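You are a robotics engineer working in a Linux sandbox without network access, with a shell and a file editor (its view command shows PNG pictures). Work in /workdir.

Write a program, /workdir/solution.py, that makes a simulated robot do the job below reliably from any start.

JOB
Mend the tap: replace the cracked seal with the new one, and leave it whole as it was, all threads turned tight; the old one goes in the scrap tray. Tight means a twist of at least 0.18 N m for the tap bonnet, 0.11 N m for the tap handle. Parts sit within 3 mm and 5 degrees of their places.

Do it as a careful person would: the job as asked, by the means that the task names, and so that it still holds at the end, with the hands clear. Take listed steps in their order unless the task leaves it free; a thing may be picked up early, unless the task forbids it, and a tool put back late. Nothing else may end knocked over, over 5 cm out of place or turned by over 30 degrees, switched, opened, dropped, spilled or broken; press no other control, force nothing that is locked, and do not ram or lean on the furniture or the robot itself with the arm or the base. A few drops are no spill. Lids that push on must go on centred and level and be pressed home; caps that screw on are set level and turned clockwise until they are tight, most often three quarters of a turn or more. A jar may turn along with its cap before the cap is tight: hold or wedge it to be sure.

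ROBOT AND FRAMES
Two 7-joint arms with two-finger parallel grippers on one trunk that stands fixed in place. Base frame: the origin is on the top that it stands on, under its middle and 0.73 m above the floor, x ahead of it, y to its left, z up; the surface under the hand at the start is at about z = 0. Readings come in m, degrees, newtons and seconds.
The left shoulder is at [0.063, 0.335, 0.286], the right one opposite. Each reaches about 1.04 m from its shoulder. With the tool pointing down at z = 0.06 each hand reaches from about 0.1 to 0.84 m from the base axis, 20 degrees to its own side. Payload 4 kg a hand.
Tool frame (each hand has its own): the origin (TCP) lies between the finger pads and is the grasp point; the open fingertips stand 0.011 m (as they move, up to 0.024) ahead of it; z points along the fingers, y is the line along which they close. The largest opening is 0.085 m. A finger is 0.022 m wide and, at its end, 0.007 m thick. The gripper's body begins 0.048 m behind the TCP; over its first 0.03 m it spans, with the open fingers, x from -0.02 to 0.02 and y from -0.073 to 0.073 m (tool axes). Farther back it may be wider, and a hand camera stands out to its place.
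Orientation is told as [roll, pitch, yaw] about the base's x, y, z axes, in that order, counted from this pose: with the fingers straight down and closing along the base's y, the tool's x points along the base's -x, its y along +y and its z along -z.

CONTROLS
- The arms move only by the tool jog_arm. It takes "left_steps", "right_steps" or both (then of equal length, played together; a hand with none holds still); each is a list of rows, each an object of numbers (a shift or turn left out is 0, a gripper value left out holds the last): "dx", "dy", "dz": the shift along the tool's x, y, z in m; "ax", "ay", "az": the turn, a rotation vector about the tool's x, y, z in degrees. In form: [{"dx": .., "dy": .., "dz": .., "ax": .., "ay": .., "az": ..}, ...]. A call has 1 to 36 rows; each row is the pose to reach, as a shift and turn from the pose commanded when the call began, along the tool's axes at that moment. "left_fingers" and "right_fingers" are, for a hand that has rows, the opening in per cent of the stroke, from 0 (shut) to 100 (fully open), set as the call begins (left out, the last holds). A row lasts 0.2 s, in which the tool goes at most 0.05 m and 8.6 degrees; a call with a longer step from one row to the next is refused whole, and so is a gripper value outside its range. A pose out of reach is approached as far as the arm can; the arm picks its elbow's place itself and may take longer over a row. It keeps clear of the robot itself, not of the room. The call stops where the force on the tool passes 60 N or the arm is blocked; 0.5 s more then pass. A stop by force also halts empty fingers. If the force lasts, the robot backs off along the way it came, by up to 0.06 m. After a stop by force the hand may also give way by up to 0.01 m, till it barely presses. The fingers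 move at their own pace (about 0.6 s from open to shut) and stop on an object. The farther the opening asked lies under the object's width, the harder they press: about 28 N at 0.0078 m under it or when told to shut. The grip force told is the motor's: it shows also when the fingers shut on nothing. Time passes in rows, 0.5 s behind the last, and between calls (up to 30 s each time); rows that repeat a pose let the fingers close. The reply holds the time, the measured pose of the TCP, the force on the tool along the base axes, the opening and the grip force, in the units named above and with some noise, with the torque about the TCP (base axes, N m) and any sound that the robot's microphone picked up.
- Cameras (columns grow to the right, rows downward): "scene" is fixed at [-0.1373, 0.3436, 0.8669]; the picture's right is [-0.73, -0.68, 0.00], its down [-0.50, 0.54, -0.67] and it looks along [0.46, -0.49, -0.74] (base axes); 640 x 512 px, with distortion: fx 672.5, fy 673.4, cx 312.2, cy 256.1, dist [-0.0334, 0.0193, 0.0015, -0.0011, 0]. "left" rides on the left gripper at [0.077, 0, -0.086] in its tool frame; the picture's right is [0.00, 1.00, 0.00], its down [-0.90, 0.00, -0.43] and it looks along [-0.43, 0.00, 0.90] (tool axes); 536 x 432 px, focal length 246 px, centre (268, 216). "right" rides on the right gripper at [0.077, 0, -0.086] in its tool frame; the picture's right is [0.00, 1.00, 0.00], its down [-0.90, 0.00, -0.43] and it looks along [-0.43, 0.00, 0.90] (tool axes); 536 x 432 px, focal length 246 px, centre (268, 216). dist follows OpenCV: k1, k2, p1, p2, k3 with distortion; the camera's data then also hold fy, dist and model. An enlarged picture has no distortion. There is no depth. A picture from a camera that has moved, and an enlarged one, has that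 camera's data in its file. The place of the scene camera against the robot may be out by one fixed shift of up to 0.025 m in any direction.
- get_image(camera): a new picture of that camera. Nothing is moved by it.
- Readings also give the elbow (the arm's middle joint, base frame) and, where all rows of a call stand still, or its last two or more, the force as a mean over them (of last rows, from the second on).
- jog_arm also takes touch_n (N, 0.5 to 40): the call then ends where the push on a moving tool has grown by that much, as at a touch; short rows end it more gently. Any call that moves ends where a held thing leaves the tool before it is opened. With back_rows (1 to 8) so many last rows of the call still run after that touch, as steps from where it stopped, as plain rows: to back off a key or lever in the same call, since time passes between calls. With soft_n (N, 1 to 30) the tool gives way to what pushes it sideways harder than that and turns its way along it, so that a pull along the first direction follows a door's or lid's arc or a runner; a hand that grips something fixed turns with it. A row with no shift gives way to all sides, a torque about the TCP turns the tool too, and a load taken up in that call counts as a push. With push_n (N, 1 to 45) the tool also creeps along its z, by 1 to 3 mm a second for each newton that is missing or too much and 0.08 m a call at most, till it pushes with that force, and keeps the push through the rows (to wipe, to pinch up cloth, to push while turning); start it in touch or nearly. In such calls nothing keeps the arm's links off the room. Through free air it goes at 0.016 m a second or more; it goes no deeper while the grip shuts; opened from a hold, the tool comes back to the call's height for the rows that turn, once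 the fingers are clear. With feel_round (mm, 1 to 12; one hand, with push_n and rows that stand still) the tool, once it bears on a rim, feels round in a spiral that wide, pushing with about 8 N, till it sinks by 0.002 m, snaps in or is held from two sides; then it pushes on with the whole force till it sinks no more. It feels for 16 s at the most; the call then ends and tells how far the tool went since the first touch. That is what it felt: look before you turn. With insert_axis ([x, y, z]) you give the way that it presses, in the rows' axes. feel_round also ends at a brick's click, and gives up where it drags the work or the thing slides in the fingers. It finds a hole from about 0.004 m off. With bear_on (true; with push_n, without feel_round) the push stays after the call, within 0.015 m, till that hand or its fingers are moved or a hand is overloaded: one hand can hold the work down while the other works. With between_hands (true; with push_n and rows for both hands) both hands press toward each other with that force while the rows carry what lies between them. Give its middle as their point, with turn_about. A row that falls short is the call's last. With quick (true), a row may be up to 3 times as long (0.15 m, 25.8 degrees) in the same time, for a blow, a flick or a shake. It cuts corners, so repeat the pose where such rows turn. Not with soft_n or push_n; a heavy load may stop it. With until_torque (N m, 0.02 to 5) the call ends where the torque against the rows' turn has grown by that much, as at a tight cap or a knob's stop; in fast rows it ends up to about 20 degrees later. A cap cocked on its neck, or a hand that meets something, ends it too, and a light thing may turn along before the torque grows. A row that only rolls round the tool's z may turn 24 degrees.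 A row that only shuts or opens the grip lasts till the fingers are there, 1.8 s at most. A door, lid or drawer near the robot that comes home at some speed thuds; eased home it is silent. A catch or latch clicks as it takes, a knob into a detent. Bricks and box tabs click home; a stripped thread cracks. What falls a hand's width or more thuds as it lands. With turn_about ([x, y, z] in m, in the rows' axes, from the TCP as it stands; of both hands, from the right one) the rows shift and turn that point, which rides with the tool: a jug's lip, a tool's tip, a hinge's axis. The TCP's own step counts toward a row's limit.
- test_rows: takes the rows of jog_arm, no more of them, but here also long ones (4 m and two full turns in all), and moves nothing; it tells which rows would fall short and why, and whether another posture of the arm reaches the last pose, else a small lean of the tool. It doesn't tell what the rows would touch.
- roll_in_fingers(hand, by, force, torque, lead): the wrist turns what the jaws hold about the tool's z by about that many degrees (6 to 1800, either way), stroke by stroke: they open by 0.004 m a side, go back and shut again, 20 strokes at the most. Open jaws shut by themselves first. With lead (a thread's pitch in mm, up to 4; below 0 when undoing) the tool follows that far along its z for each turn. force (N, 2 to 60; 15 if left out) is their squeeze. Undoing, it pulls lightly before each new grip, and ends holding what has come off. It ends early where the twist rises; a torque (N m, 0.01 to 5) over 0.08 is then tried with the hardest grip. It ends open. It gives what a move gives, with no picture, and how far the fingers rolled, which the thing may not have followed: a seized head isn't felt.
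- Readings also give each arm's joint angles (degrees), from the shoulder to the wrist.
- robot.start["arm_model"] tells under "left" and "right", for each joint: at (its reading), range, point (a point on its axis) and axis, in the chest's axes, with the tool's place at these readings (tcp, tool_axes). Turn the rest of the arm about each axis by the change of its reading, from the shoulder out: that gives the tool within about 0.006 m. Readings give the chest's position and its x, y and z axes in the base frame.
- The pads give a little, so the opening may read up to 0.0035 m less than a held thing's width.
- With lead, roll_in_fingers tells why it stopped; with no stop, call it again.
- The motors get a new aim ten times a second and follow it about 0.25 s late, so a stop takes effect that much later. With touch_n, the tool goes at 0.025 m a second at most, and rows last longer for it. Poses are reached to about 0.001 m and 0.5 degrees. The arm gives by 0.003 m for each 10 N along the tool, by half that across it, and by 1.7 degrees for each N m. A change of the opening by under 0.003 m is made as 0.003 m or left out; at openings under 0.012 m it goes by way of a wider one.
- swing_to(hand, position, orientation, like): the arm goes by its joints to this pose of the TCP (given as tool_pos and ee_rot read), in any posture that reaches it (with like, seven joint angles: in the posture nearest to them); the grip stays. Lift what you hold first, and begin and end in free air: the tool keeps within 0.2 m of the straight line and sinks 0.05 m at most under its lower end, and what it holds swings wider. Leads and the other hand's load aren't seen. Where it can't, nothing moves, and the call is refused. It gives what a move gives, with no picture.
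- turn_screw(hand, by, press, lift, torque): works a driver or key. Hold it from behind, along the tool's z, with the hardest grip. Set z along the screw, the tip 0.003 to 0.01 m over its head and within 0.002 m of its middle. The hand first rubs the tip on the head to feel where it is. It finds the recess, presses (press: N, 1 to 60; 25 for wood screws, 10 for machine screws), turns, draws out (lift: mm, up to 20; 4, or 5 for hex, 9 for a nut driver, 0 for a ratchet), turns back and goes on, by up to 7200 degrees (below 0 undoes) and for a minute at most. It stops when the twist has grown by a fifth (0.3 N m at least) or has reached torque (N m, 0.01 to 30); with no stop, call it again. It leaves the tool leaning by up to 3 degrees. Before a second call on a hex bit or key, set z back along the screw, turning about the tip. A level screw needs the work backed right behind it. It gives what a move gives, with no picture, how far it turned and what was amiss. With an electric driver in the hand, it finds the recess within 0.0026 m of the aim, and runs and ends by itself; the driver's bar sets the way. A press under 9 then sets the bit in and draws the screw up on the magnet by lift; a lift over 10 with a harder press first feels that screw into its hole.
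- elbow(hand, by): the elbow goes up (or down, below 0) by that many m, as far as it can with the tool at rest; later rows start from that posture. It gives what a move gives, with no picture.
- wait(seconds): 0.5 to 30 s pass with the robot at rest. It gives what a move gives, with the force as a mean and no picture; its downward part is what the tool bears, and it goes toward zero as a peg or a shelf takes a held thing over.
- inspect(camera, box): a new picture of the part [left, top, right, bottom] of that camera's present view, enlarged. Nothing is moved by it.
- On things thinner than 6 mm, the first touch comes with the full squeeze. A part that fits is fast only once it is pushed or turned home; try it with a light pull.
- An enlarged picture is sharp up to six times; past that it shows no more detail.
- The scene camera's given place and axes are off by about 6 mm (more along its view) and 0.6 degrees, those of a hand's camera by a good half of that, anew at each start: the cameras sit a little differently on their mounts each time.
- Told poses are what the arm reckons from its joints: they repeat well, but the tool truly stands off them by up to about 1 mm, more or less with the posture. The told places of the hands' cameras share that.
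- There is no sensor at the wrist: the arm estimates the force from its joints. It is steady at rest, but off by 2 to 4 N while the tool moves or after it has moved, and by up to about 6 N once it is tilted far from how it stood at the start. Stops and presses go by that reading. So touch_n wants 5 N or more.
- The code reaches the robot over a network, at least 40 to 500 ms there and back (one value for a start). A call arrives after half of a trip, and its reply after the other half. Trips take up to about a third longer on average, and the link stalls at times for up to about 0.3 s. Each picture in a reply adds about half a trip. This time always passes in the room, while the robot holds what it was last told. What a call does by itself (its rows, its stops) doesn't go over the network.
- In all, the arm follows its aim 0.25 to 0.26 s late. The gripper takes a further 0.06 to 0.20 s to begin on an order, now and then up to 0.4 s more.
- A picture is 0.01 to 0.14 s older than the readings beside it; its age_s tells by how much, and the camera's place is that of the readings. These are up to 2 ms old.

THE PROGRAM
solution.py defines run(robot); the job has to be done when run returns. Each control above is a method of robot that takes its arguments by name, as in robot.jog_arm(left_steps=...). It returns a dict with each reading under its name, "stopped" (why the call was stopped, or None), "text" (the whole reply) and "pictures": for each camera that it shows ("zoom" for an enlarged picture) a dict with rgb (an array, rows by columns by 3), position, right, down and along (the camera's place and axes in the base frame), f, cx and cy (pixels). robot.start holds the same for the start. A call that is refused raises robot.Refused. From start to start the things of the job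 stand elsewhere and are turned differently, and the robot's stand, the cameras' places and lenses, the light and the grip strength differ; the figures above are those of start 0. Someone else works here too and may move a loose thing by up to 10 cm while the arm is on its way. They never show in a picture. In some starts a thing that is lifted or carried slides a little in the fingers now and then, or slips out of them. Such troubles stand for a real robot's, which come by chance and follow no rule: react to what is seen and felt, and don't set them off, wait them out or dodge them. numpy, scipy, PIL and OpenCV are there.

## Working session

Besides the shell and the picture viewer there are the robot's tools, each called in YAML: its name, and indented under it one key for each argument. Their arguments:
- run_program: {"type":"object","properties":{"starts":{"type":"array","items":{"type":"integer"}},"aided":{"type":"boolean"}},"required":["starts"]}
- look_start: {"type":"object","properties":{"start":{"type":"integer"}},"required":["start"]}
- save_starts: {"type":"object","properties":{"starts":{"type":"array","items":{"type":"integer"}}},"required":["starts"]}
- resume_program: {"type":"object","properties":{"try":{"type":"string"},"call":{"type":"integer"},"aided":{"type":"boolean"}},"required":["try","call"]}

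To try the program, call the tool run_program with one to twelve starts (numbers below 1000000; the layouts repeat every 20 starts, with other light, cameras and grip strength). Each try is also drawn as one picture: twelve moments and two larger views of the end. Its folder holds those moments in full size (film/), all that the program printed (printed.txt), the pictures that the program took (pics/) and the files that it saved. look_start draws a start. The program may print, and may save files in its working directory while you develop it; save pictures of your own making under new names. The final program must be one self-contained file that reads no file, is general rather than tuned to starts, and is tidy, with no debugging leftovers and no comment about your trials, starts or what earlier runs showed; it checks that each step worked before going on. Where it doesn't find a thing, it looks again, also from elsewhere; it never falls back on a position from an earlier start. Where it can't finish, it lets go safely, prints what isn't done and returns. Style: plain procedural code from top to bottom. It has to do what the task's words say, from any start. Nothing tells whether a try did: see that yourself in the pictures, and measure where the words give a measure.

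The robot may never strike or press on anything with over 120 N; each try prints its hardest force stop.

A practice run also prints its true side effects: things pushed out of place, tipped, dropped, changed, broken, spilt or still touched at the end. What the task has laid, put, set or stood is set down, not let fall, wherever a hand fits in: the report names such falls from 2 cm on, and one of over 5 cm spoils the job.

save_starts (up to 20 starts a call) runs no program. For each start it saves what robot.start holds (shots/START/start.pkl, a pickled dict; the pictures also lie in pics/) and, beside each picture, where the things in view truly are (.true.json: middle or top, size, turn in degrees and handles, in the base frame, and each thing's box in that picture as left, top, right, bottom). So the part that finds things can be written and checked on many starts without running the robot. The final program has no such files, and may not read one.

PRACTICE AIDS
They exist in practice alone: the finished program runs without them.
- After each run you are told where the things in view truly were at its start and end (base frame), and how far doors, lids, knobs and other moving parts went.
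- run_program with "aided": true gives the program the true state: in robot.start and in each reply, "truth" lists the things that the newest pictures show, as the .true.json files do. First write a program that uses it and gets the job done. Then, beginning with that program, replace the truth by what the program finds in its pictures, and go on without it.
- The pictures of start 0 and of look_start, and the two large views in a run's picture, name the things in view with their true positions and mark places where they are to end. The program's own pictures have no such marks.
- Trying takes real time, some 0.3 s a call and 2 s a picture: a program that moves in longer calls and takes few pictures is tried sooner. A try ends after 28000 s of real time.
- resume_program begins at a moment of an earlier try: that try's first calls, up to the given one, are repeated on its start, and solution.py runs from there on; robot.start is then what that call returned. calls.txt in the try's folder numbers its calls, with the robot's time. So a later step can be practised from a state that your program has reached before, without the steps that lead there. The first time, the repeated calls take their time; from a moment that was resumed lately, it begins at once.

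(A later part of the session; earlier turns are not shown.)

run_program:
  starts: [173,174,175,176,177,178,180,181,183,184,268,302]

```text
start 173: the program ran to its end; ended at 831 s after 410 calls; force stops 0; side effects: none; picture: runs/067_start173/film.png
truly, at the start (base frame, m): new seal middle [0.243, 0.218, 0.006], turned -176.0 degrees; tap bonnet middle [0.27, 0.08, 0.089], turned -90.0 degrees; tap handle middle [0.27, 0.08, 0.154], turned -90.0 degrees; drip scrap top [0.245, -0.182, 0.004], turned -96.0 degrees; leaflet middle [0.496, -0.265, 0.133], turned -95.0 degrees; handle rest middle [0.204, -0.049, 0.017], turned -76.0 degrees; scrap tray middle [0.245, -0.182, 0.013], turned -96.0 degrees
truly, at the end (base frame, m): new seal middle [0.27, 0.08, 0.091], turned -20.0 degrees; tap bonnet middle [0.27, 0.08, 0.089], turned -109.0 degrees; tap handle middle [0.27, 0.08, 0.154], turned -83.0 degrees; cracked seal middle [0.245, -0.182, 0.01], turned -90.0 degrees; drip scrap top [0.245, -0.182, 0.004], turned -96.0 degrees
Setback: the new seal is not where it should be.
Setback: the new seal is not where it should be.
668  ['the right tool went since the first touch: [-0.0001, -0.0001, -0.0003]']
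The tap is mended.

start 174: the program ran to its end; ended at 714 s after 375 calls; force stops 0; side effects: none; picture: runs/067_start174/film.png
truly, at the start (base frame, m): new seal middle [0.311, 0.221, 0.006], turned -112.0 degrees; tap bonnet middle [0.17, 0.18, 0.089], turned -90.0 degrees; tap handle middle [0.17, 0.18, 0.154], turned -90.0 degrees; drip scrap top [0.189, -0.107, 0.004], turned -72.0 degrees; leaflet middle [0.481, -0.196, 0.133], turned -87.0 degrees
truly, at the end (base frame, m): tap bonnet middle [0.17, 0.18, 0.089], turned -103.0 degrees; tap handle middle [0.17, 0.18, 0.154], turned -83.0 degrees; cracked seal middle [0.192, -0.107, 0.01], turned -90.0 degrees; drip scrap top [0.189, -0.107, 0.004], turned -72.0 degrees; tap spares carton middle [0.46, 0.6, 0.028], turned -98.0 degrees
The tap is mended.

start 175: the program ran to its end; ended at 871 s after 374 calls; force stops 0; side effects: none; picture: runs/067_start175/film.png
truly, at the start (base frame, m): new seal middle [0.312, 0.2, 0.006], turned 49.0 degrees; tap bonnet middle [0.32, 0.08, 0.089], turned -90.0 degrees; tap handle middle [0.32, 0.08, 0.154], turned -90.0 degrees; drip scrap top [0.245, -0.197, 0.004], turned -86.0 degrees; leaflet middle [0.565, -0.288, 0.133], turned -83.0 degrees; handle rest middle [0.25, -0.041, 0.017], turned -77.0 degrees; scrap tray middle [0.245, -0.197, 0.013], turned -86.0 degrees
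truly, at the end (base frame, m): new seal middle [0.32, 0.08, 0.091], turned 68.0 degrees; tap bonnet middle [0.32, 0.08, 0.089], turned -76.0 degrees; tap handle middle [0.32, 0.08, 0.154], turned -84.0 degrees; cracked seal middle [0.248, -0.197, 0.01], turned -105.0 degrees; drip scrap top [0.245, -0.197, 0.004], turned -86.0 degrees
Setback: the bonnet is not where it should be.
The tap is mended.

start 176: the program ran to its end; ended at 796 s after 370 calls; force stops 0; side effects: none; picture: runs/067_start176/film.png
truly, at the start (base frame, m): new seal middle [0.311, 0.287, 0.006], turned -171.0 degrees; tap bonnet middle [0.17, 0.13, 0.089], turned -90.0 degrees; tap handle middle [0.17, 0.13, 0.154], turned -90.0 degrees; drip scrap top [0.209, -0.21, 0.004], turned -111.0 degrees; leaflet middle [0.424, -0.154, 0.133], turned -94.0 degrees; handle rest middle [0.149, -0.016, 0.017], turned -79.0 degrees; scrap tray middle [0.209, -0.21, 0.013], turned -111.0 degrees
truly, at the end (base frame, m): tap bonnet middle [0.17, 0.13, 0.089], turned -152.0 degrees; tap handle middle [0.17, 0.13, 0.154], turned -87.0 degrees; cracked seal middle [0.21, -0.21, 0.01], turned -90.0 degrees; drip scrap top [0.209, -0.209, 0.004], turned -111.0 degrees; tap spares carton middle [0.46, 0.55, 0.028], turned -98.0 degrees
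The tap is mended.

start 177: the program ran to its end; ended at 718 s after 347 calls; force stops 0; side effects: none; picture: runs/067_start177/film.png
truly, at the start (base frame, m): new seal middle [0.138, 0.263, 0.006], turned 29.0 degrees; tap bonnet middle [0.22, 0.18, 0.089], turned -90.0 degrees; tap handle middle [0.22, 0.18, 0.154], turned -90.0 degrees; leaflet middle [0.479, -0.09, 0.133], turned -98.0 degrees; tap spares carton middle [0.51, 0.6, 0.028], turned -98.0 degrees; handle rest middle [0.241, 0.014, 0.017], turned -101.0 degrees
truly, at the end (base frame, m): new seal middle [0.22, 0.18, 0.091], turned 179.0 degrees; tap bonnet middle [0.22, 0.18, 0.089], turned -102.0 degrees; tap handle middle [0.22, 0.18, 0.154], turned -72.0 degrees; drip scrap top [0.246, -0.161, 0.004], turned -70.0 degrees
The tap is mended.

start 178: the program ran to its end; ended at 666 s after 342 calls; force stops 0; side effects: none; picture: runs/067_start178/film.png
truly, at the start (base frame, m): new seal middle [0.344, 0.264, 0.006], turned -58.0 degrees; tap bonnet middle [0.32, 0.08, 0.089], turned -90.0 degrees; tap handle middle [0.32, 0.08, 0.154], turned -90.0 degrees; drip scrap top [0.303, -0.243, 0.004], turned -125.0 degrees; leaflet middle [0.59, -0.261, 0.133], turned -81.0 degrees; scrap tray middle [0.303, -0.243, 0.013], turned -125.0 degrees; handle rest middle [0.204, 0.047, 0.017], turned -124.0 degrees
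truly, at the end (base frame, m): tap bonnet middle [0.32, 0.08, 0.089], turned -111.0 degrees; tap handle middle [0.32, 0.08, 0.154], turned -80.0 degrees; cracked seal middle [0.305, -0.242, 0.01], turned -120.0 degrees; drip scrap top [0.303, -0.243, 0.004], turned -125.0 degrees
The tap is mended.

start 180: the program ran to its end; ended at 684 s after 347 calls; force stops 0; side effects: none; picture: runs/067_start180/film.png
truly, at the start (base frame, m): new seal middle [0.259, 0.039, 0.006], turned -177.0 degrees; tap bonnet middle [0.32, 0.13, 0.089], turned -90.0 degrees; tap handle middle [0.32, 0.13, 0.154], turned -90.0 degrees; drip scrap top [0.244, -0.181, 0.004], turned -76.0 degrees; leaflet middle [0.535, -0.191, 0.133], turned -84.0 degrees; handle rest middle [0.338, -0.011, 0.017], turned -69.0 degrees; scrap tray middle [0.244, -0.181, 0.013], turned -76.0 degrees
truly, at the end (base frame, m): tap bonnet middle [0.32, 0.13, 0.089], turned -108.0 degrees; tap handle middle [0.32, 0.13, 0.154], turned -83.0 degrees; cracked seal middle [0.248, -0.182, 0.01], turned -105.0 degrees; drip scrap top [0.245, -0.181, 0.004], turned -76.0 degrees
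The tap is mended.

start 181: the program ran to its end; ended at 1113 s after 479 calls; force stops 0; side effects: none; picture: runs/067_start181/film.png
truly, at the start (base frame, m): new seal middle [0.312, 0.233, 0.006], turned -60.0 degrees; tap bonnet middle [0.27, 0.13, 0.089], turned -90.0 degrees; tap handle middle [0.27, 0.13, 0.154], turned -90.0 degrees; drip scrap top [0.258, -0.204, 0.004], turned -56.0 degrees; tap spares carton middle [0.56, 0.55, 0.028], turned -98.0 degrees
truly, at the end (base frame, m): tap bonnet middle [0.27, 0.13, 0.089], turned -110.0 degrees; tap handle middle [0.27, 0.13, 0.154], turned -151.0 degrees; cracked seal middle [0.257, -0.193, 0.01], turned -148.0 degrees; drip scrap top [0.258, -0.204, 0.004], turned -56.0 degrees
247 stopped in row 8 (right hand): the held thing left the tool; the commanded pose is now the measured  ['heard: thud']
Setback: the handle has slipped out of the fingers.
462 stopped in row 9 (left hand): the held thing left the tool; the commanded pose is now the measured o ['heard: thud']
Setback: the cracked seal has slipped out of the fingers.
The tap is mended.

start 183: the program ran to its end; ended at 780 s after 377 calls; force stops 0; side effects: none; picture: runs/067_start183/film.png
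truly, at the start (base frame, m): new seal middle [0.355, 0.266, 0.006], turned 22.0 degrees; tap bonnet middle [0.32, 0.13, 0.089], turned -90.0 degrees; tap handle middle [0.32, 0.13, 0.154], turned -90.0 degrees; drip scrap top [0.354, -0.185, 0.004], turned -91.0 degrees; handle rest middle [0.329, -0.018, 0.017], turned -101.0 degrees; leaflet middle [0.536, -0.224, 0.133], turned -95.0 degrees; scrap tray middle [0.354, -0.185, 0.013], turned -91.0 degrees
truly, at the end (base frame, m): new seal middle [0.32, 0.131, 0.091], turned 17.0 degrees; tap bonnet middle [0.32, 0.13, 0.089], turned -103.0 degrees; tap handle middle [0.32, 0.13, 0.154], turned -72.0 degrees; cracked seal middle [0.356, -0.185, 0.01], turned -120.0 degrees; drip scrap top [0.354, -0.184, 0.004], turned -91.0 degrees
Setback: the new seal is not where it should be.
The tap is mended.

start 184: the program ran to its end; ended at 757 s after 361 calls; force stops 0; side effects: none; picture: runs/067_start184/film.png
truly, at the start (base frame, m): new seal middle [0.178, 0.309, 0.006], turned 58.0 degrees; tap bonnet middle [0.27, 0.08, 0.089], turned -90.0 degrees; tap handle middle [0.27, 0.08, 0.154], turned -90.0 degrees; drip scrap top [0.234, -0.219, 0.004], turned -86.0 degrees; leaflet middle [0.503, -0.262, 0.133], turned -99.0 degrees; handle rest middle [0.248, -0.087, 0.017], turned -94.0 degrees; tap spares carton middle [0.56, 0.5, 0.028], turned -98.0 degrees
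truly, at the end (base frame, m): tap bonnet middle [0.27, 0.08, 0.089], turned -107.0 degrees; tap handle middle [0.27, 0.08, 0.154], turned -83.0 degrees; cracked seal middle [0.237, -0.219, 0.01], turned -105.0 degrees; drip scrap top [0.234, -0.219, 0.004], turned -86.0 degrees
The tap is mended.

start 268: the program ran to its end; ended at 682 s after 350 calls; force stops 0; side effects: none; picture: runs/067_start268/film.png
truly, at the start (base frame, m): new seal middle [0.065, 0.219, 0.006], turned -16.0 degrees; tap bonnet middle [0.17, 0.03, 0.089], turned -90.0 degrees; tap handle middle [0.17, 0.03, 0.154], turned -90.0 degrees; drip scrap top [0.077, -0.181, 0.004], turned -119.0 degrees; tap spares carton middle [0.46, 0.45, 0.028], turned -98.0 degrees; leaflet middle [0.419, -0.318, 0.133], turned -99.0 degrees; handle rest middle [0.227, -0.122, 0.017], turned -75.0 degrees
truly, at the end (base frame, m): tap bonnet middle [0.17, 0.03, 0.089], turned -1.0 degrees; tap handle middle [0.17, 0.03, 0.154], turned -81.0 degrees; cracked seal middle [0.08, -0.181, 0.01], turned -90.0 degrees; drip scrap top [0.077, -0.181, 0.004], turned -119.0 degrees; leaflet middle [0.419, -0.318, 0.133], turned -99.0 degrees; tap spares carton middle [0.46, 0.45, 0.028], turned -98.0 degrees
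The tap is mended.

start 302: the program ran to its end; ended at 656 s after 344 calls; force stops 0; side effects: none; picture: runs/067_start302/film.png
truly, at the start (base frame, m): new seal middle [0.249, 0.154, 0.006], turned -32.0 degrees; tap bonnet middle [0.12, -0.02, 0.089], turned -90.0 degrees; tap handle middle [0.12, -0.02, 0.154], turned -90.0 degrees; drip scrap top [0.18, -0.334, 0.004], turned -97.0 degrees; leaflet middle [0.383, -0.314, 0.133], turned -81.0 degrees
truly, at the end (base frame, m): tap bonnet middle [0.12, -0.02, 0.089], turned 2.0 degrees; tap handle middle [0.12, -0.02, 0.154], turned -86.0 degrees; cracked seal middle [0.181, -0.331, 0.01], turned 60.0 degrees; drip scrap top [0.18, -0.334, 0.004], turned -97.0 degrees; leaflet middle [0.383, -0.314, 0.133], turned -81.0 degrees; tap spares carton middle [0.41, 0.4, 0.028], turned -98.0 degrees
The tap is mended.
```

```bash
cd /workdir/w && grep -E 'in_tray|see cracked' ../runs/067_start177/log.txt | cut -c1-170;  grep -B8 -A8 'since the first touch' ../runs/067_start173/log.txt | cut -c1-230; grep -h -E 'feel_for_|twist' ../runs/067_*/log.txt | grep feel_for | cut -c1-150
```

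```text
 337.2 #147 see cracked seal match 0.79 [220.5, 180.4, 91.5] [-0.0, 0.0, 1.0] moved [-0.5, 0.1, 0.0] err None 021_see_cracked_seal
 341.3 #150 see cracked seal match 0.78 [220.0, 180.0, 91.6] [0.01, -0.0, 1.0] moved [-0.5, -0.4, 0.1] err None 022_see_cracked_seal
 354.5 #159 in_tray True [247.6, -161.4, 9.7]
 364.0 #163 see cracked seal match 0.95 [247.9, -161.2, 9.6] [-0.0, -0.0, 1.0] moved [0.3, 0.2, 0.1] err None 026_see_cracked_seal
 364.0 #164 in_tray True [247.9, -161.2, 9.6]
 640.6 #326   jog r feel_to 8 [165.2, 164.2, 104.5] [0.4, 0.0, 0.0] F [0.8, -1.1, -2.5] Tz -0.15 w 29.9 43.2 el 0.49  
 642.9 #327 held handle match 0.71 [1.4, -0.3, 23.5] [0.2, 0.4] was [0.2, -0.0, 24.3] [-0.2, 0.5] err None 090_held_handle
 642.9 #328 plan right [271.0, 80.0, 184.0] [0.0, 0.2, 20.0] cost 0.6
 642.9 #329   jog r travel 9 [271.6, 80.0, 202.2] [0.0, 0.4, 20.0] F [1.2, -1.1, -0.9] Tz -0.16 w 29.9 42.9 el 0.52  
 646.0 #330 held handle match 0.73 [1.5, -0.1, 23.6] [-0.3, 0.3] was [1.4, 0.0, 23.5] [0.2, 0.4] err None 091_held_handle
 646.0 #331   jog r bring_ove 2 [271.3, 80.2, 202.0] [-0.2, -0.3, 20.0] F [1.2, -0.4, -1.9] Tz -0.2 w 29.9 42.9 el 0.52  
 647.3 #332   jog r feel_to 8 [271.5, 81.3, 191.2] [-0.1, -0.3, 19.9] F [1.0, -0.2, -1.9] Tz -0.07 w 29.9 43.3 el 0.52 stopped in row 7 (right hand): the force on the tool changed by as much as was asked; the commanded pose now li
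 649.3 #333   jog r feel_to 4 [270.9, 80.9, 190.5] [-0.1, -0.2, 20.0] F [-0.4, -2.0, -1.8] Tz -0.01 w 29.9 42.6 el 0.52 stopped in row 3 (right hand): the force on the tool changed by as much as was asked; the commanded pose now l
 650.4 #334   jog r feel_for_ 2 [270.2, 79.9, 185.3] [0.4, -0.3, 19.5] F [7.5, 0.7, 6.3] Tz 0.1 w 29.9 42.8 el 0.53  ['the right tool went since the first touch: [-0.0001, -0.0001, -0.0003]']
 668.0 #334 screw_on ['right']
 668.0 #335   jog r screw_on 17 [269.8, 79.5, 184.9] [0.3, -0.1, -99.6] F [4.9, 0.8, 4.8] Tz 0.0 w 29.9 43.4 el 0.61  
 672.1 #336   jog r set_finge 1 [269.8, 79.5, 184.8] [0.3, -0.1, -99.6] F [0.4, 0.3, -3.0] Tz 0.01 w 44.1 0.1 el 0.61  
 673.6 #337   jog r screw_on 2 [266.8, 79.8, 181.0] [-0.4, -0.2, -99.6] F [0.2, -1.0, -3.4] Tz 0.16 w 44.1 0.0 el 0.61  
 674.6 #338   jog r screw_on 2 [270.0, 79.7, 185.1] [-0.1, 0.2, -100.1] F [0.1, -0.2, -3.1] Tz -0.02 w 44.1 0.0 el 0.61  
 675.6 #339   jog r stroke 8 [270.4, 80.1, 184.7] [0.1, -0.1, 19.9] F [1.3, -0.2, -1.7] Tz -0.1 w 44.1 0.0 el 0.49  
 678.6 #340   jog r set_finge 1 [269.9, 79.9, 184.9] [0.1, -0.1, 20.0] F [1.2, -1.3, -1.1] Tz -0.11 w 30.4 42.7 el 0.5  
 679.8 #341   jog r stroke 8 [270.0, 80.1, 184.6] [0.0, 0.4, -100.5] F [0.4, -3.9, -0.3] Tz -0.05 w 30.4 42.5 el 0.66  
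 650.4 #334   jog r feel_for_ 2 [270.2, 79.9, 185.3] [0.4, -0.3, 19.5] F [7.5, 0.7, 6.3] Tz 0.1 w 29.9 42.8 el 0.53  ['the right tool went since the f
```

View /workdir/runs/067_start177/film.png

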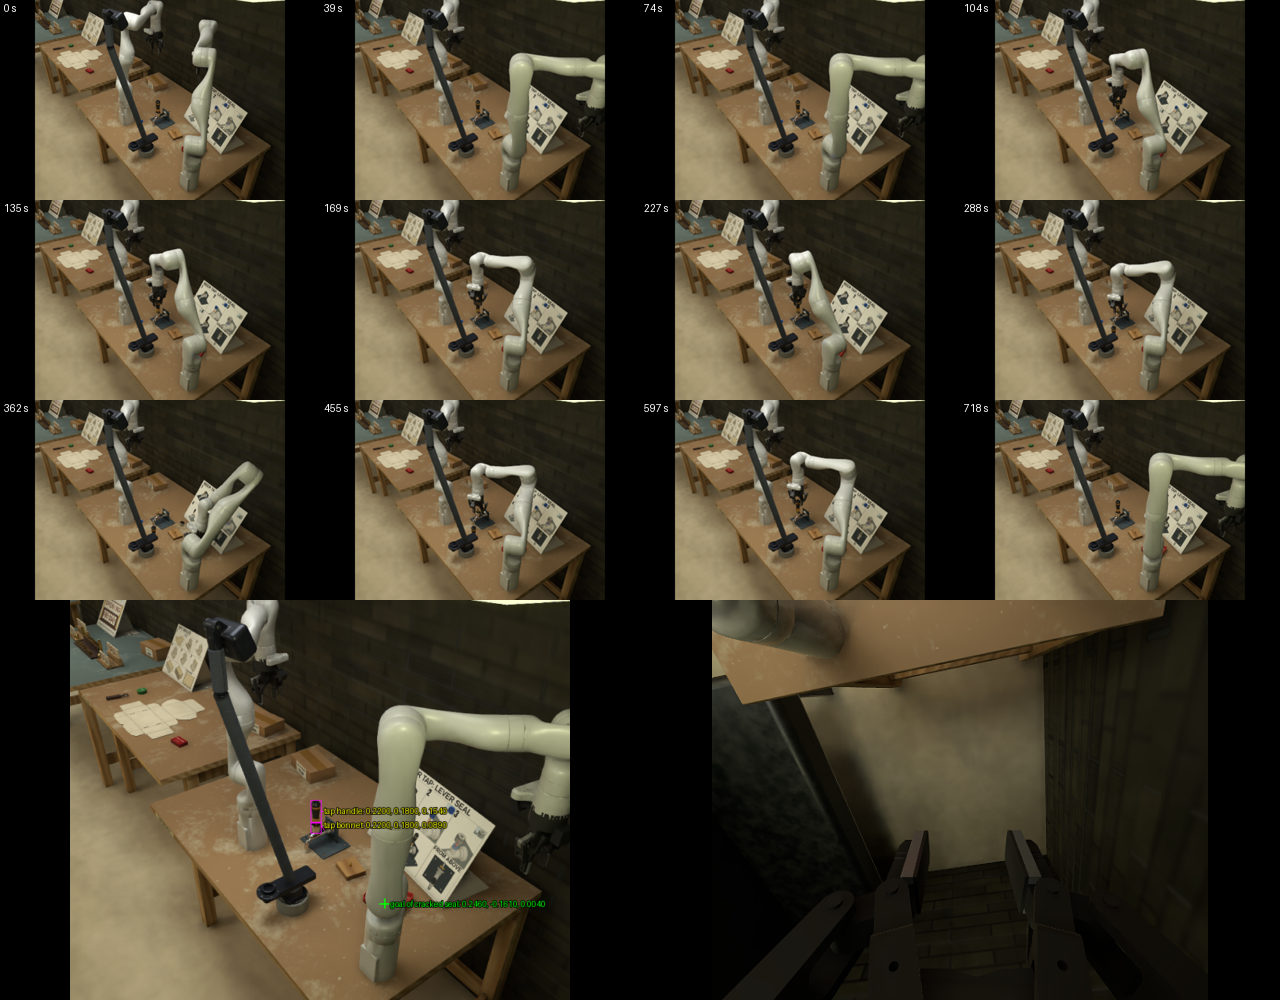

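run_program:
  starts: [185,186,187,189,190,191,192,193,194,195,196,197]

```text
start 185: the program ran to its end; ended at 706 s after 353 calls; force stops 0; side effects: none; picture: runs/068_start185/film.png
truly, at the start (base frame, m): new seal middle [0.314, 0.225, 0.006], turned 98.0 degrees; tap bonnet middle [0.27, 0.03, 0.089], turned -90.0 degrees; tap handle middle [0.27, 0.03, 0.154], turned -90.0 degrees; drip scrap top [0.27, -0.26, 0.004], turned -102.0 degrees; leaflet middle [0.504, -0.353, 0.133], turned -94.0 degrees; handle rest middle [0.177, -0.115, 0.017], turned -101.0 degrees; scrap tray middle [0.27, -0.26, 0.013], turned -102.0 degrees
truly, at the end (base frame, m): tap bonnet middle [0.27, 0.03, 0.089], turned 4.0 degrees; tap handle middle [0.27, 0.03, 0.154], turned 36.0 degrees; cracked seal middle [0.273, -0.259, 0.01], turned -90.0 degrees; drip scrap top [0.27, -0.26, 0.004], turned -102.0 degrees; leaflet middle [0.504, -0.353, 0.133], turned -94.0 degrees
The tap is mended.

start 186: the program ran to its end; ended at 788 s after 360 calls; force stops 0; side effects: none; picture: runs/068_start186/film.png
truly, at the start (base frame, m): new seal middle [0.256, 0.282, 0.006], turned 162.0 degrees; tap bonnet middle [0.32, 0.08, 0.089], turned -90.0 degrees; tap handle middle [0.32, 0.08, 0.154], turned -90.0 degrees; drip scrap top [0.28, -0.257, 0.004], turned -82.0 degrees; leaflet middle [0.588, -0.209, 0.133], turned -91.0 degrees; handle rest middle [0.21, -0.053, 0.017], turned -53.0 degrees; scrap tray middle [0.28, -0.257, 0.013], turned -82.0 degrees
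truly, at the end (base frame, m): tap bonnet middle [0.32, 0.08, 0.089], turned -105.0 degrees; tap handle middle [0.32, 0.08, 0.154], turned -87.0 degrees; cracked seal middle [0.282, -0.258, 0.01], turned -105.0 degrees; drip scrap top [0.28, -0.257, 0.004], turned -82.0 degrees
480  ['the right tool went since the first touch: [-0.0003, -0.0002, -0.0019]']
The tap is mended.

start 187: the program ran to its end; ended at 713 s after 378 calls; force stops 0; side effects: none; picture: runs/068_start187/film.png
truly, at the start (base frame, m): new seal middle [0.19, 0.024, 0.006], turned 89.0 degrees; tap bonnet middle [0.22, 0.13, 0.089], turned -90.0 degrees; tap handle middle [0.22, 0.13, 0.154], turned -90.0 degrees; drip scrap top [0.242, -0.185, 0.004], turned -63.0 degrees; leaflet middle [0.5, -0.232, 0.133], turned -93.0 degrees; handle rest middle [0.3, -0.019, 0.017], turned -110.0 degrees; scrap tray middle [0.242, -0.185, 0.013], turned -63.0 degrees
truly, at the end (base frame, m): new seal middle [0.219, 0.13, 0.091], turned 155.0 degrees; tap bonnet middle [0.22, 0.13, 0.089], turned -109.0 degrees; tap handle middle [0.22, 0.13, 0.154], turned -86.0 degrees; cracked seal middle [0.247, -0.186, 0.01], turned -90.0 degrees; drip scrap top [0.242, -0.185, 0.004], turned -63.0 degrees
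Setback: the new seal is not where it should be.
The tap is mended.

start 189: the program ran to its end; ended at 759 s after 407 calls; force stops 0; side effects: none; picture: runs/068_start189/film.png
truly, at the start (base frame, m): new seal middle [0.047, 0.095, 0.006], turned 36.0 degrees; tap bonnet middle [0.17, 0.08, 0.089], turned -90.0 degrees; tap handle middle [0.17, 0.08, 0.154], turned -90.0 degrees; drip scrap top [0.19, -0.242, 0.004], turned -66.0 degrees; leaflet middle [0.409, -0.267, 0.133], turned -88.0 degrees; handle rest middle [0.234, -0.048, 0.017], turned -92.0 degrees; scrap tray middle [0.19, -0.242, 0.013], turned -66.0 degrees
truly, at the end (base frame, m): tap bonnet middle [0.17, 0.08, 0.089], turned -107.0 degrees; tap handle middle [0.17, 0.08, 0.154], turned -84.0 degrees; cracked seal middle [0.192, -0.241, 0.01], turned -120.0 degrees; drip scrap top [0.19, -0.242, 0.004], turned -66.0 degrees
The tap is mended.

start 190: the program ran to its end; ended at 912 s after 433 calls; force stops 0; side effects: none; picture: runs/068_start190/film.png
truly, at the start (base frame, m): new seal middle [0.353, 0.29, 0.006], turned -47.0 degrees; tap bonnet middle [0.27, 0.03, 0.089], turned -90.0 degrees; tap handle middle [0.27, 0.03, 0.154], turned -90.0 degrees; drip scrap top [0.282, -0.272, 0.004], turned -61.0 degrees; leaflet middle [0.502, -0.308, 0.133], turned -90.0 degrees; handle rest middle [0.243, -0.113, 0.017], turned -91.0 degrees; scrap tray middle [0.282, -0.272, 0.013], turned -61.0 degrees; tap spares carton middle [0.56, 0.45, 0.028], turned -98.0 degrees
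truly, at the end (base frame, m): tap bonnet middle [0.27, 0.03, 0.089], turned -115.0 degrees; tap handle middle [0.27, 0.03, 0.154], turned -65.0 degrees; cracked seal middle [0.285, -0.272, 0.01], turned -90.0 degrees; drip scrap top [0.282, -0.272, 0.004], turned -61.0 degrees
226 stopped in row 7 (right hand): the held thing left the tool; the commanded pose is now the measured  ['heard: thud']
Setback: the handle has slipped out of the fingers.
The tap is mended.

start 191: the program ran to its end; ended at 679 s after 336 calls; force stops 0; side effects: none; picture: runs/068_start191/film.png
truly, at the start (base frame, m): new seal middle [0.153, 0.238, 0.006], turned 155.0 degrees; tap bonnet middle [0.27, 0.13, 0.089], turned -90.0 degrees; tap handle middle [0.27, 0.13, 0.154], turned -90.0 degrees; drip scrap top [0.226, -0.207, 0.004], turned -71.0 degrees; leaflet middle [0.521, -0.218, 0.133], turned -73.0 degrees
truly, at the end (base frame, m): tap bonnet middle [0.27, 0.13, 0.089], turned -102.0 degrees; tap handle middle [0.27, 0.13, 0.154], turned -82.0 degrees; cracked seal middle [0.229, -0.207, 0.01], turned -105.0 degrees; drip scrap top [0.226, -0.207, 0.004], turned -71.0 degrees
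The tap is mended.

start 192: the program ran to its end; ended at 779 s after 388 calls; force stops 0; side effects: none; picture: runs/068_start192/film.png
truly, at the start (base frame, m): new seal middle [0.102, 0.173, 0.006], turned 116.0 degrees; tap bonnet middle [0.17, 0.13, 0.089], turned -90.0 degrees; tap handle middle [0.17, 0.13, 0.154], turned -90.0 degrees; drip scrap top [0.216, -0.16, 0.004], turned -123.0 degrees; leaflet middle [0.455, -0.241, 0.133], turned -82.0 degrees; tap spares carton middle [0.46, 0.55, 0.028], turned -98.0 degrees
truly, at the end (base frame, m): new seal middle [0.169, 0.13, 0.091], turned -158.0 degrees; tap bonnet middle [0.17, 0.13, 0.089], turned -113.0 degrees; tap handle middle [0.17, 0.13, 0.154], turned -83.0 degrees; cracked seal middle [0.22, -0.162, 0.01], turned -105.0 degrees; drip scrap top [0.216, -0.16, 0.004], turned -123.0 degrees; tap spares carton middle [0.46, 0.55, 0.028], turned -98.0 degrees
Setback: the new seal is not where it should be.
The tap is mended.

start 193: the program ran to its end; ended at 780 s after 369 calls; force stops 0; side effects: none; picture: runs/068_start193/film.png
truly, at the start (base frame, m): new seal middle [0.243, 0.218, 0.006], turned -176.0 degrees; tap bonnet middle [0.27, 0.08, 0.089], turned -90.0 degrees; tap handle middle [0.27, 0.08, 0.154], turned -90.0 degrees; drip scrap top [0.245, -0.182, 0.004], turned -96.0 degrees; leaflet middle [0.496, -0.265, 0.133], turned -95.0 degrees; scrap tray middle [0.245, -0.182, 0.013], turned -96.0 degrees; handle rest middle [0.204, -0.049, 0.017], turned -76.0 degrees
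truly, at the end (base frame, m): tap bonnet middle [0.27, 0.08, 0.089], turned -118.0 degrees; tap handle middle [0.27, 0.08, 0.154], turned -82.0 degrees; cracked seal middle [0.246, -0.183, 0.01], turned -90.0 degrees; drip scrap top [0.245, -0.182, 0.004], turned -96.0 degrees
The tap is mended.

start 194: the program ran to its end; ended at 688 s after 359 calls; force stops 0; side effects: none; picture: runs/068_start194/film.png
truly, at the start (base frame, m): new seal middle [0.311, 0.221, 0.006], turned -112.0 degrees; tap bonnet middle [0.17, 0.18, 0.089], turned -90.0 degrees; tap handle middle [0.17, 0.18, 0.154], turned -90.0 degrees; drip scrap top [0.189, -0.107, 0.004], turned -72.0 degrees; leaflet middle [0.481, -0.196, 0.133], turned -87.0 degrees
truly, at the end (base frame, m): new seal middle [0.169, 0.18, 0.091], turned 18.0 degrees; tap bonnet middle [0.17, 0.18, 0.089], turned -106.0 degrees; tap handle middle [0.17, 0.18, 0.154], turned -84.0 degrees; cracked seal middle [0.192, -0.108, 0.01], turned -90.0 degrees; drip scrap top [0.189, -0.107, 0.004], turned -72.0 degrees; tap spares carton middle [0.46, 0.6, 0.028], turned -98.0 degrees
The tap is mended.

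start 195: the program ran to its end; ended at 831 s after 420 calls; force stops 0; side effects: none; picture: runs/068_start195/film.png
truly, at the start (base frame, m): new seal middle [0.312, 0.2, 0.006], turned 49.0 degrees; tap bonnet middle [0.32, 0.08, 0.089], turned -90.0 degrees; tap handle middle [0.32, 0.08, 0.154], turned -90.0 degrees; drip scrap top [0.245, -0.197, 0.004], turned -86.0 degrees; leaflet middle [0.565, -0.288, 0.133], turned -83.0 degrees
truly, at the end (base frame, m): new seal middle [0.319, 0.08, 0.091], turned 117.0 degrees; tap bonnet middle [0.32, 0.08, 0.089], turned -105.0 degrees; tap handle middle [0.32, 0.08, 0.154], turned -82.0 degrees; cracked seal middle [0.248, -0.198, 0.01], turned -120.0 degrees; drip scrap top [0.245, -0.197, 0.004], turned -86.0 degrees
Setback: the new seal is not where it should be.
Setback: the new seal is not where it should be.
The tap is mended.

start 196: the program ran to its end; ended at 1188 s after 645 calls; force stops 0; side effects: none; picture: runs/068_start196/film.png
truly, at the start (base frame, m): new seal middle [0.311, 0.286, 0.006], turned -171.0 degrees; tap bonnet middle [0.17, 0.13, 0.089], turned -90.0 degrees; tap handle middle [0.17, 0.13, 0.154], turned -90.0 degrees; drip scrap top [0.209, -0.21, 0.004], turned -111.0 degrees; leaflet middle [0.424, -0.154, 0.133], turned -94.0 degrees
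truly, at the end (base frame, m): new seal middle [0.171, 0.129, 0.091], turned -168.0 degrees; tap bonnet middle [0.17, 0.13, 0.089], turned -128.0 degrees; tap handle middle [0.17, 0.13, 0.154], turned -85.0 degrees; cracked seal middle [0.212, -0.211, 0.01], turned -105.0 degrees; drip scrap top [0.209, -0.21, 0.004], turned -111.0 degrees; tap spares carton middle [0.46, 0.55, 0.028], turned -98.0 degrees
398 stopped in row 4 (right hand): the held thing left the tool; the commanded pose is now the measured  []
Setback: the bonnet has slipped out of the fingers.
704 stopped in row 4 (left hand): the held thing left the tool; the commanded pose is now the measured o []
Setback: the bonnet has slipped out of the fingers.
The tap is mended.

start 197: the program ran to its end; ended at 683 s after 334 calls; force stops 0; side effects: none; picture: runs/068_start197/film.png
truly, at the start (base frame, m): new seal middle [0.138, 0.263, 0.006], turned 29.0 degrees; tap bonnet middle [0.22, 0.18, 0.089], turned -90.0 degrees; tap handle middle [0.22, 0.18, 0.154], turned -90.0 degrees; drip scrap top [0.246, -0.161, 0.004], turned -70.0 degrees; leaflet middle [0.479, -0.09, 0.133], turned -98.0 degrees; handle rest middle [0.241, 0.014, 0.017], turned -101.0 degrees; scrap tray middle [0.246, -0.161, 0.013], turned -70.0 degrees
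truly, at the end (base frame, m): new seal middle [0.22, 0.18, 0.091], turned 179.0 degrees; tap bonnet middle [0.22, 0.18, 0.089], turned -171.0 degrees; tap handle middle [0.22, 0.18, 0.154], turned -84.0 degrees; cracked seal middle [0.249, -0.16, 0.01], turned -105.0 degrees; drip scrap top [0.246, -0.161, 0.004], turned -70.0 degrees
The tap is mended.
```

```bash
cd /workdir/w; grep -B26 -A60 'since the first touch' ../runs/068_start186/log.txt | cut -c1-175
```

```text
 430.4 #197   jog r check_sea 1 [318.9, 80.2, 166.4] [0.0, -0.4, 0.2] F [-1.2, -0.9, 0.1] Tz -0.18 w 34.0 0.1 el 0.62  
 431.4 #198 stud new seal match 0.79 over seat [-0.7, 0.1, 0.1] err None 033_stud_new_seal
 431.4 #198 STEP ['bonnet']
 431.4 #199 plan right [320.0, 80.0, 106.0] [0.0, 0.0, 20.0] cost 4.6
 431.4 #199 put_on_stud ['bonnet']
 431.4 #199 pick_up ['bonnet']
 431.4 #200 plan right [359.0, -74.0, 28.0] [0.0, 0.0, -15.0] cost 0.1
 431.4 #201   jog r travel 9 [358.0, -74.2, 77.0] [0.1, 0.0, -15.2] F [0.0, -1.1, -0.3] Tz 0.07 w 46.8 0.0 el 0.62  
 436.6 #202 see bonnet match 0.81 [359.4, -73.5, 11.5] [0.0, -0.01, 1.0] moved [0.7, 0.1, 0.0] err None 034_see_bonnet
 436.6 #203   jog r reach_rou 2 [358.9, -73.6, 77.3] [0.1, 0.0, -15.2] F [-1.0, -1.3, 0.1] Tz -0.05 w 46.8 0.1 el 0.62  
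 438.2 #204   jog r feel_to 10 [359.2, -73.4, 27.5] [0.1, 0.0, -15.2] F [-0.8, -1.1, 1.5] Tz -0.1 w 46.8 0.0 el 0.59  
 441.0 #205 see bonnet match 0.63 [359.6, -73.4, 11.6] [-0.0, -0.01, 1.0] moved [0.2, 0.2, 0.0] err None 035_see_bonnet
 441.0 #206   jog r reach_rou 2 [359.1, -73.4, 27.5] [0.1, 0.0, -15.2] F [-0.9, -1.1, 1.4] Tz -0.12 w 46.8 0.1 el 0.59  
 442.7 #207   jog r feel_to 1 [359.1, -73.4, 27.5] [0.1, 0.0, -15.2] F [-0.8, -1.1, 1.5] Tz -0.1 w 46.8 0.0 el 0.59  
 443.6 #208   jog r set_finge 1 [359.1, -73.4, 27.4] [0.1, 0.0, -15.2] F [-1.0, -1.1, 1.5] Tz -0.13 w 34.0 30.0 el 0.59  
 445.0 #209   jog r feel_to 8 [359.1, -74.3, 67.4] [0.1, 0.0, -15.2] F [-1.1, -0.3, -1.6] Tz -0.28 w 34.0 29.5 el 0.61  
 447.4 #210 held bonnet match 0.75 [0.2, 0.1, 15.5] [-0.9, -0.0] was [-0.4, 0.0, 15.8] [-0.1, -0.3] err None 036_held_bonnet
 447.4 #211 plan right [320.0, 80.0, 109.0] [0.0, -0.9, 20.0] cost 2.8
 447.4 #212   jog r travel 12 [319.8, 80.3, 166.0] [0.2, -0.8, 20.0] F [-2.0, -0.4, -1.8] Tz -0.01 w 33.7 30.1 el 0.62  
 451.6 #213 held bonnet match 0.73 [0.5, -0.1, 18.5] [-1.4, 0.1] was [0.2, 0.0, 15.5] [-0.9, -0.0] err None 037_held_bonnet
 451.6 #214   jog r bring_ove 2 [320.1, 80.0, 168.8] [-0.2, -1.4, 20.0] F [0.0, -0.9, -2.2] Tz -0.16 w 33.7 30.0 el 0.63  
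 453.4 #215 held bonnet match 0.71 [0.4, -0.0, 18.6] [-1.4, -0.0] was [0.5, 0.0, 18.5] [-1.4, 0.1] err None 038_held_bonnet
 453.4 #216   jog r bring_ove 2 [320.1, 80.1, 168.7] [-0.2, -1.4, 20.0] F [0.1, -0.7, -2.4] Tz -0.17 w 33.7 29.4 el 0.63  
 455.0 #217   jog r feel_to 21 [319.9, 80.4, 117.1] [-0.2, -1.3, 20.0] F [-1.1, -0.7, -0.4] Tz 0.0 w 33.7 30.2 el 0.61 stopped in row 20 (right hand): the force on the tool ch
 459.8 #218   jog r feel_to 4 [319.9, 80.4, 117.1] [-0.2, -1.4, 20.0] F [-1.3, -0.9, -0.5] Tz 0.02 w 33.7 30.0 el 0.61 stopped in row 4 (right hand): the force on the tool cha
 461.5 #219   jog r feel_to 4 [320.0, 80.3, 117.1] [0.1, -1.3, 20.0] F [-0.8, -0.9, -1.0] Tz 0.04 w 33.7 30.4 el 0.61 stopped in row 3 (right hand): the force on the tool chan
 462.9 #220   jog r feel_for_ 2 [319.7, 79.9, 115.2] [0.5, -2.8, 19.8] F [7.7, 2.2, 7.4] Tz -0.19 w 33.7 29.7 el 0.61  ['the right tool went since the first touch: [-0.0003, -
 480.2 #220 screw_on ['right']
 480.2 #221   jog r screw_on 17 [320.2, 80.6, 114.4] [-0.1, -1.4, -99.8] F [8.7, 3.0, 6.9] Tz 0.1 w 33.7 30.1 el 0.53  
 484.4 #222   jog r set_finge 1 [320.3, 80.6, 114.3] [-0.1, -1.5, -99.8] F [-1.9, -1.1, -1.0] Tz 0.09 w 47.2 0.0 el 0.53  
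 486.6 #223   jog r screw_on 2 [312.6, 78.1, 104.0] [-1.0, -1.0, -99.9] F [1.7, -0.2, -0.3] Tz 0.08 w 47.5 1.5 el 0.53  
 487.7 #224   jog r screw_on 2 [319.6, 80.2, 109.2] [0.0, -0.1, -99.9] F [-1.4, -0.4, -0.9] Tz -0.12 w 47.2 0.1 el 0.53  
 488.9 #225   jog r stroke 7 [319.3, 80.5, 109.4] [0.1, -0.2, 20.2] F [-0.9, -1.2, 0.4] Tz -0.08 w 47.2 0.0 el 0.62  
 491.8 #226   jog r set_finge 1 [319.6, 80.2, 109.2] [0.0, -0.2, 20.0] F [-0.9, -3.6, 0.8] Tz -0.12 w 33.7 29.8 el 0.61  
 493.2 #227   jog r stroke 8 [320.0, 80.6, 108.5] [0.0, 0.4, -100.1] F [1.1, -1.6, -0.5] Tz 0.09 w 33.7 30.0 el 0.41  
 496.0 #228   jog r stroke 8 [318.7, 80.5, 108.6] [0.2, -0.2, 20.2] F [0.2, -0.2, -0.9] Tz -0.1 w 47.2 0.1 el 0.61  
 499.4 #229   jog r set_finge 1 [318.8, 80.0, 108.4] [0.1, -0.2, 20.1] F [0.0, -2.2, -0.9] Tz -0.03 w 34.0 29.7 el 0.61  
 500.8 #230   jog r stroke 8 [320.0, 81.1, 108.1] [0.0, 0.4, -100.0] F [2.4, -1.6, -0.2] Tz -0.07 w 34.0 29.8 el 0.42  
 503.6 #231   jog r stroke 7 [318.7, 80.5, 108.6] [0.2, -0.2, 20.2] F [-2.0, -1.2, 0.1] Tz -0.13 w 47.2 0.1 el 0.62  
 506.7 #232   jog r set_finge 1 [318.9, 80.1, 108.3] [0.1, -0.1, 20.0] F [-1.4, -2.1, 0.1] Tz -0.11 w 34.0 29.8 el 0.62  
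 507.9 #233   jog r stroke 8 [320.2, 81.3, 107.7] [0.0, 0.4, -99.8] F [1.6, -1.4, -1.1] Tz -0.1 w 34.0 29.5 el 0.41  
 510.6 #234   jog r stroke 7 [319.1, 80.4, 107.9] [0.2, -0.1, 20.3] F [-0.5, -1.0, -1.1] Tz -0.19 w 47.2 0.0 el 0.61  
 513.8 #235   jog r set_finge 1 [319.2, 80.1, 107.8] [0.1, -0.1, 20.1] F [-0.6, -2.2, -1.0] Tz -0.21 w 34.0 29.9 el 0.61  
 515.2 #236   jog r stroke 8 [320.2, 80.9, 107.1] [0.1, 0.3, -84.0] F [-0.7, -0.8, -0.9] Tz 0.06 w 33.7 29.9 el 0.43 stopped in row 8 (right hand): the torque grew by the amou
 518.5 #237   jog r stroke 7 [320.0, 80.8, 108.3] [-0.1, -0.2, 20.3] F [-2.3, -0.9, -0.8] Tz -0.22 w 47.2 0.1 el 0.61  
 521.3 #238   jog r set_finge 1 [319.9, 80.5, 108.3] [-0.1, -0.2, 20.0] F [-1.2, -1.8, -0.8] Tz -0.22 w 34.7 29.2 el 0.61  
 522.5 #239   jog r stroke 8 [320.1, 80.4, 107.5] [0.0, -0.2, -100.0] F [2.2, -4.3, 0.9] Tz -0.07 w 34.7 30.0 el 0.41  
 527.0 #240   jog r stroke 7 [319.7, 80.7, 107.1] [-0.1, 0.0, 20.4] F [-0.2, -1.4, -0.5] Tz -0.15 w 47.2 0.1 el 0.61  
 530.2 #241   jog r set_finge 1 [319.9, 80.3, 107.3] [-0.2, 0.1, 20.2] F [0.2, -2.7, 0.4] Tz -0.26 w 34.7 30.2 el 0.61  
 531.6 #242   jog r stroke 8 [320.2, 80.3, 106.8] [-0.1, 0.1, -99.7] F [1.3, -2.0, -1.7] Tz -0.15 w 34.7 30.3 el 0.42  
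 534.9 #243   jog r stroke 7 [319.9, 80.6, 106.8] [0.0, -0.2, 20.6] F [0.7, -1.8, -0.2] Tz -0.08 w 47.2 0.0 el 0.61  
 537.8 #244   jog r set_finge 1 [320.1, 80.4, 106.6] [0.0, -0.2, 20.4] F [0.9, -2.9, -0.1] Tz -0.17 w 34.7 29.6 el 0.61  
 539.2 #245   jog r stroke 8 [319.9, 80.2, 106.1] [0.0, -0.1, -100.1] F [2.3, -4.6, -0.1] Tz -0.01 w 34.7 30.0 el 0.41  
 542.0 #246   jog r stroke 8 [319.5, 80.1, 106.0] [-0.1, -0.1, 20.4] F [-1.5, -1.8, -0.7] Tz -0.12 w 47.2 0.1 el 0.62  
 546.0 #247   jog r set_finge 1 [320.0, 80.3, 106.6] [0.0, -0.2, 20.2] F [-1.5, -1.9, 0.0] Tz -0.16 w 34.7 29.7 el 0.62  
 547.3 #248   jog r stroke 8 [319.7, 80.1, 106.0] [0.0, 0.1, -99.7] F [1.2, -1.5, 0.5] Tz 0.11 w 34.7 29.4 el 0.42  
 551.8 #249   jog r stroke 7 [319.3, 80.0, 105.9] [-0.1, -0.1, 20.6] F [-0.2, -0.2, 0.3] Tz -0.08 w 47.2 0.1 el 0.61  
 555.0 #250   jog r set_finge 1 [319.4, 80.0, 106.0] [0.0, -0.1, 20.4] F [0.0, -1.3, 0.7] Tz -0.07 w 34.7 29.5 el 0.61  
 556.3 #251   jog r stroke 8 [319.2, 80.6, 106.3] [0.2, 0.2, -28.6] F [-0.2, -0.3, 0.2] Tz -0.26 w 34.0 29.8 el 0.56 stopped in row 6 (right hand): the torque grew by the amou
 558.3 #252   jog r stroke 5 [320.0, 80.8, 105.8] [-0.2, -0.2, 20.8] F [-1.8, -1.2, -0.5] Tz -0.13 w 47.2 0.1 el 0.61  
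 560.3 #253   jog r set_finge 1 [319.7, 80.5, 105.7] [-0.2, -0.2, 20.6] F [-1.2, -2.4, 0.0] Tz 0.05 w 34.7 29.5 el 0.61  
 561.5 #254   jog r stroke 12 [320.3, 80.3, 106.0] [-0.1, -0.1, -29.3] F [0.8, -2.7, 0.7] Tz 0.23 w 33.7 29.4 el 0.6  
 566.0 #255 twist 0.21
 566.0 #256   jog r set_finge 1 [319.5, 80.8, 105.8] [0.0, -0.2, -29.5] F [-0.9, -1.6, -0.2] Tz -0.07 w 47.2 0.0 el 0.6  
 568.4 #257 twist -0.08
 568.4 #258   jog r stroke 5 [319.9, 79.9, 105.5] [0.0, -0.3, 20.6] F [-1.1, -0.5, -0.7] Tz -0.23 w 47.2 0.1 el 0.61  
 570.4 #259   jog r set_finge 1 [319.9, 80.3, 105.7] [-0.2, -0.3, 20.4] F [-0.5, 0.7, -0.9] Tz -0.12 w 34.7 29.8 el 0.61  
 571.7 #260   jog r stroke 12 [320.0, 80.3, 106.0] [0.1, -0.2, -29.4] F [1.0, -1.5, -0.7] Tz -0.02 w 34.0 29.7 el 0.6  
 576.2 #261 twist -0.14
 576.2 #262   jog r set_finge 1 [319.9, 80.4, 105.9] [0.1, -0.3, -29.5] F [-0.1, -0.3, -0.7] Tz -0.09 w 47.2 0.1 el 0.6  
 578.7 #263 twist -0.1
 578.7 #264   jog r set_finge 1 [320.0, 80.4, 105.9] [0.0, -0.3, -29.5] F [-0.3, -1.0, -0.8] Tz -0.16 w 33.7 30.0 el 0.6  
 580.1 #265   jog r stroke 4 [320.0, 80.3, 105.8] [0.2, 0.2, -38.1] F [-0.5, 1.0, -1.0] Tz 0.35 w 34.7 29.3 el 0.6  
 582.9 #266 twist 0.27
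 582.9 #267   jog r set_finge 1 [320.0, 80.3, 105.7] [0.1, 0.1, -38.8] F [-0.1, -0.1, -0.5] Tz -0.11 w 46.8 0.0 el 0.59  
 585.4 #268 twist -0.11
 585.4 #268 check_seated ['right', 'bonnet']
 585.4 #269   jog r check_sea 3 [319.9, 79.9, 160.4] [0.2, 0.1, -38.8] F [-0.2, -1.0, -0.5] Tz -0.18 w 46.8 0.1 el 0.62  
 586.7 #270   jog r check_sea 1 [319.9, 79.9, 160.4] [0.1, 0.1, -38.8] F [0.0, -1.0, -0.4] Tz -0.18 w 46.8 0.0 el 0.62  
 587.7 #271 stud bonnet match 0.69 over seat [0.9, -0.5, -1.7] err None 039_stud_bonnet
 587.7 #271 STEP ['handle']
 587.7 #272 plan right [320.0, 80.0, 178.0] [0.0, 0.0, 10.0] cost 0.7
 587.7 #272 put_on_stud ['handle']
 587.7 #272 pick_up ['handle']
 587.7 #273 plan right [218.0, 165.0, 64.0] [0.0, 0.0, 0.0] cost 0.0
 587.7 #274   jog r travel 10 [216.9, 164.9, 113.7] [-0.3, -0.1, 0.1] F [-1.2, -0.8, -0.7] Tz 0.13 w 43.9 0.1 el 0.59  
 593.1 #275 see handle match 0.91 [217.4, 165.8, 39.5] [0.0, -0.0, 1.0] moved [-0.1, 0.6, -0.0] err None 040_see_handle
```

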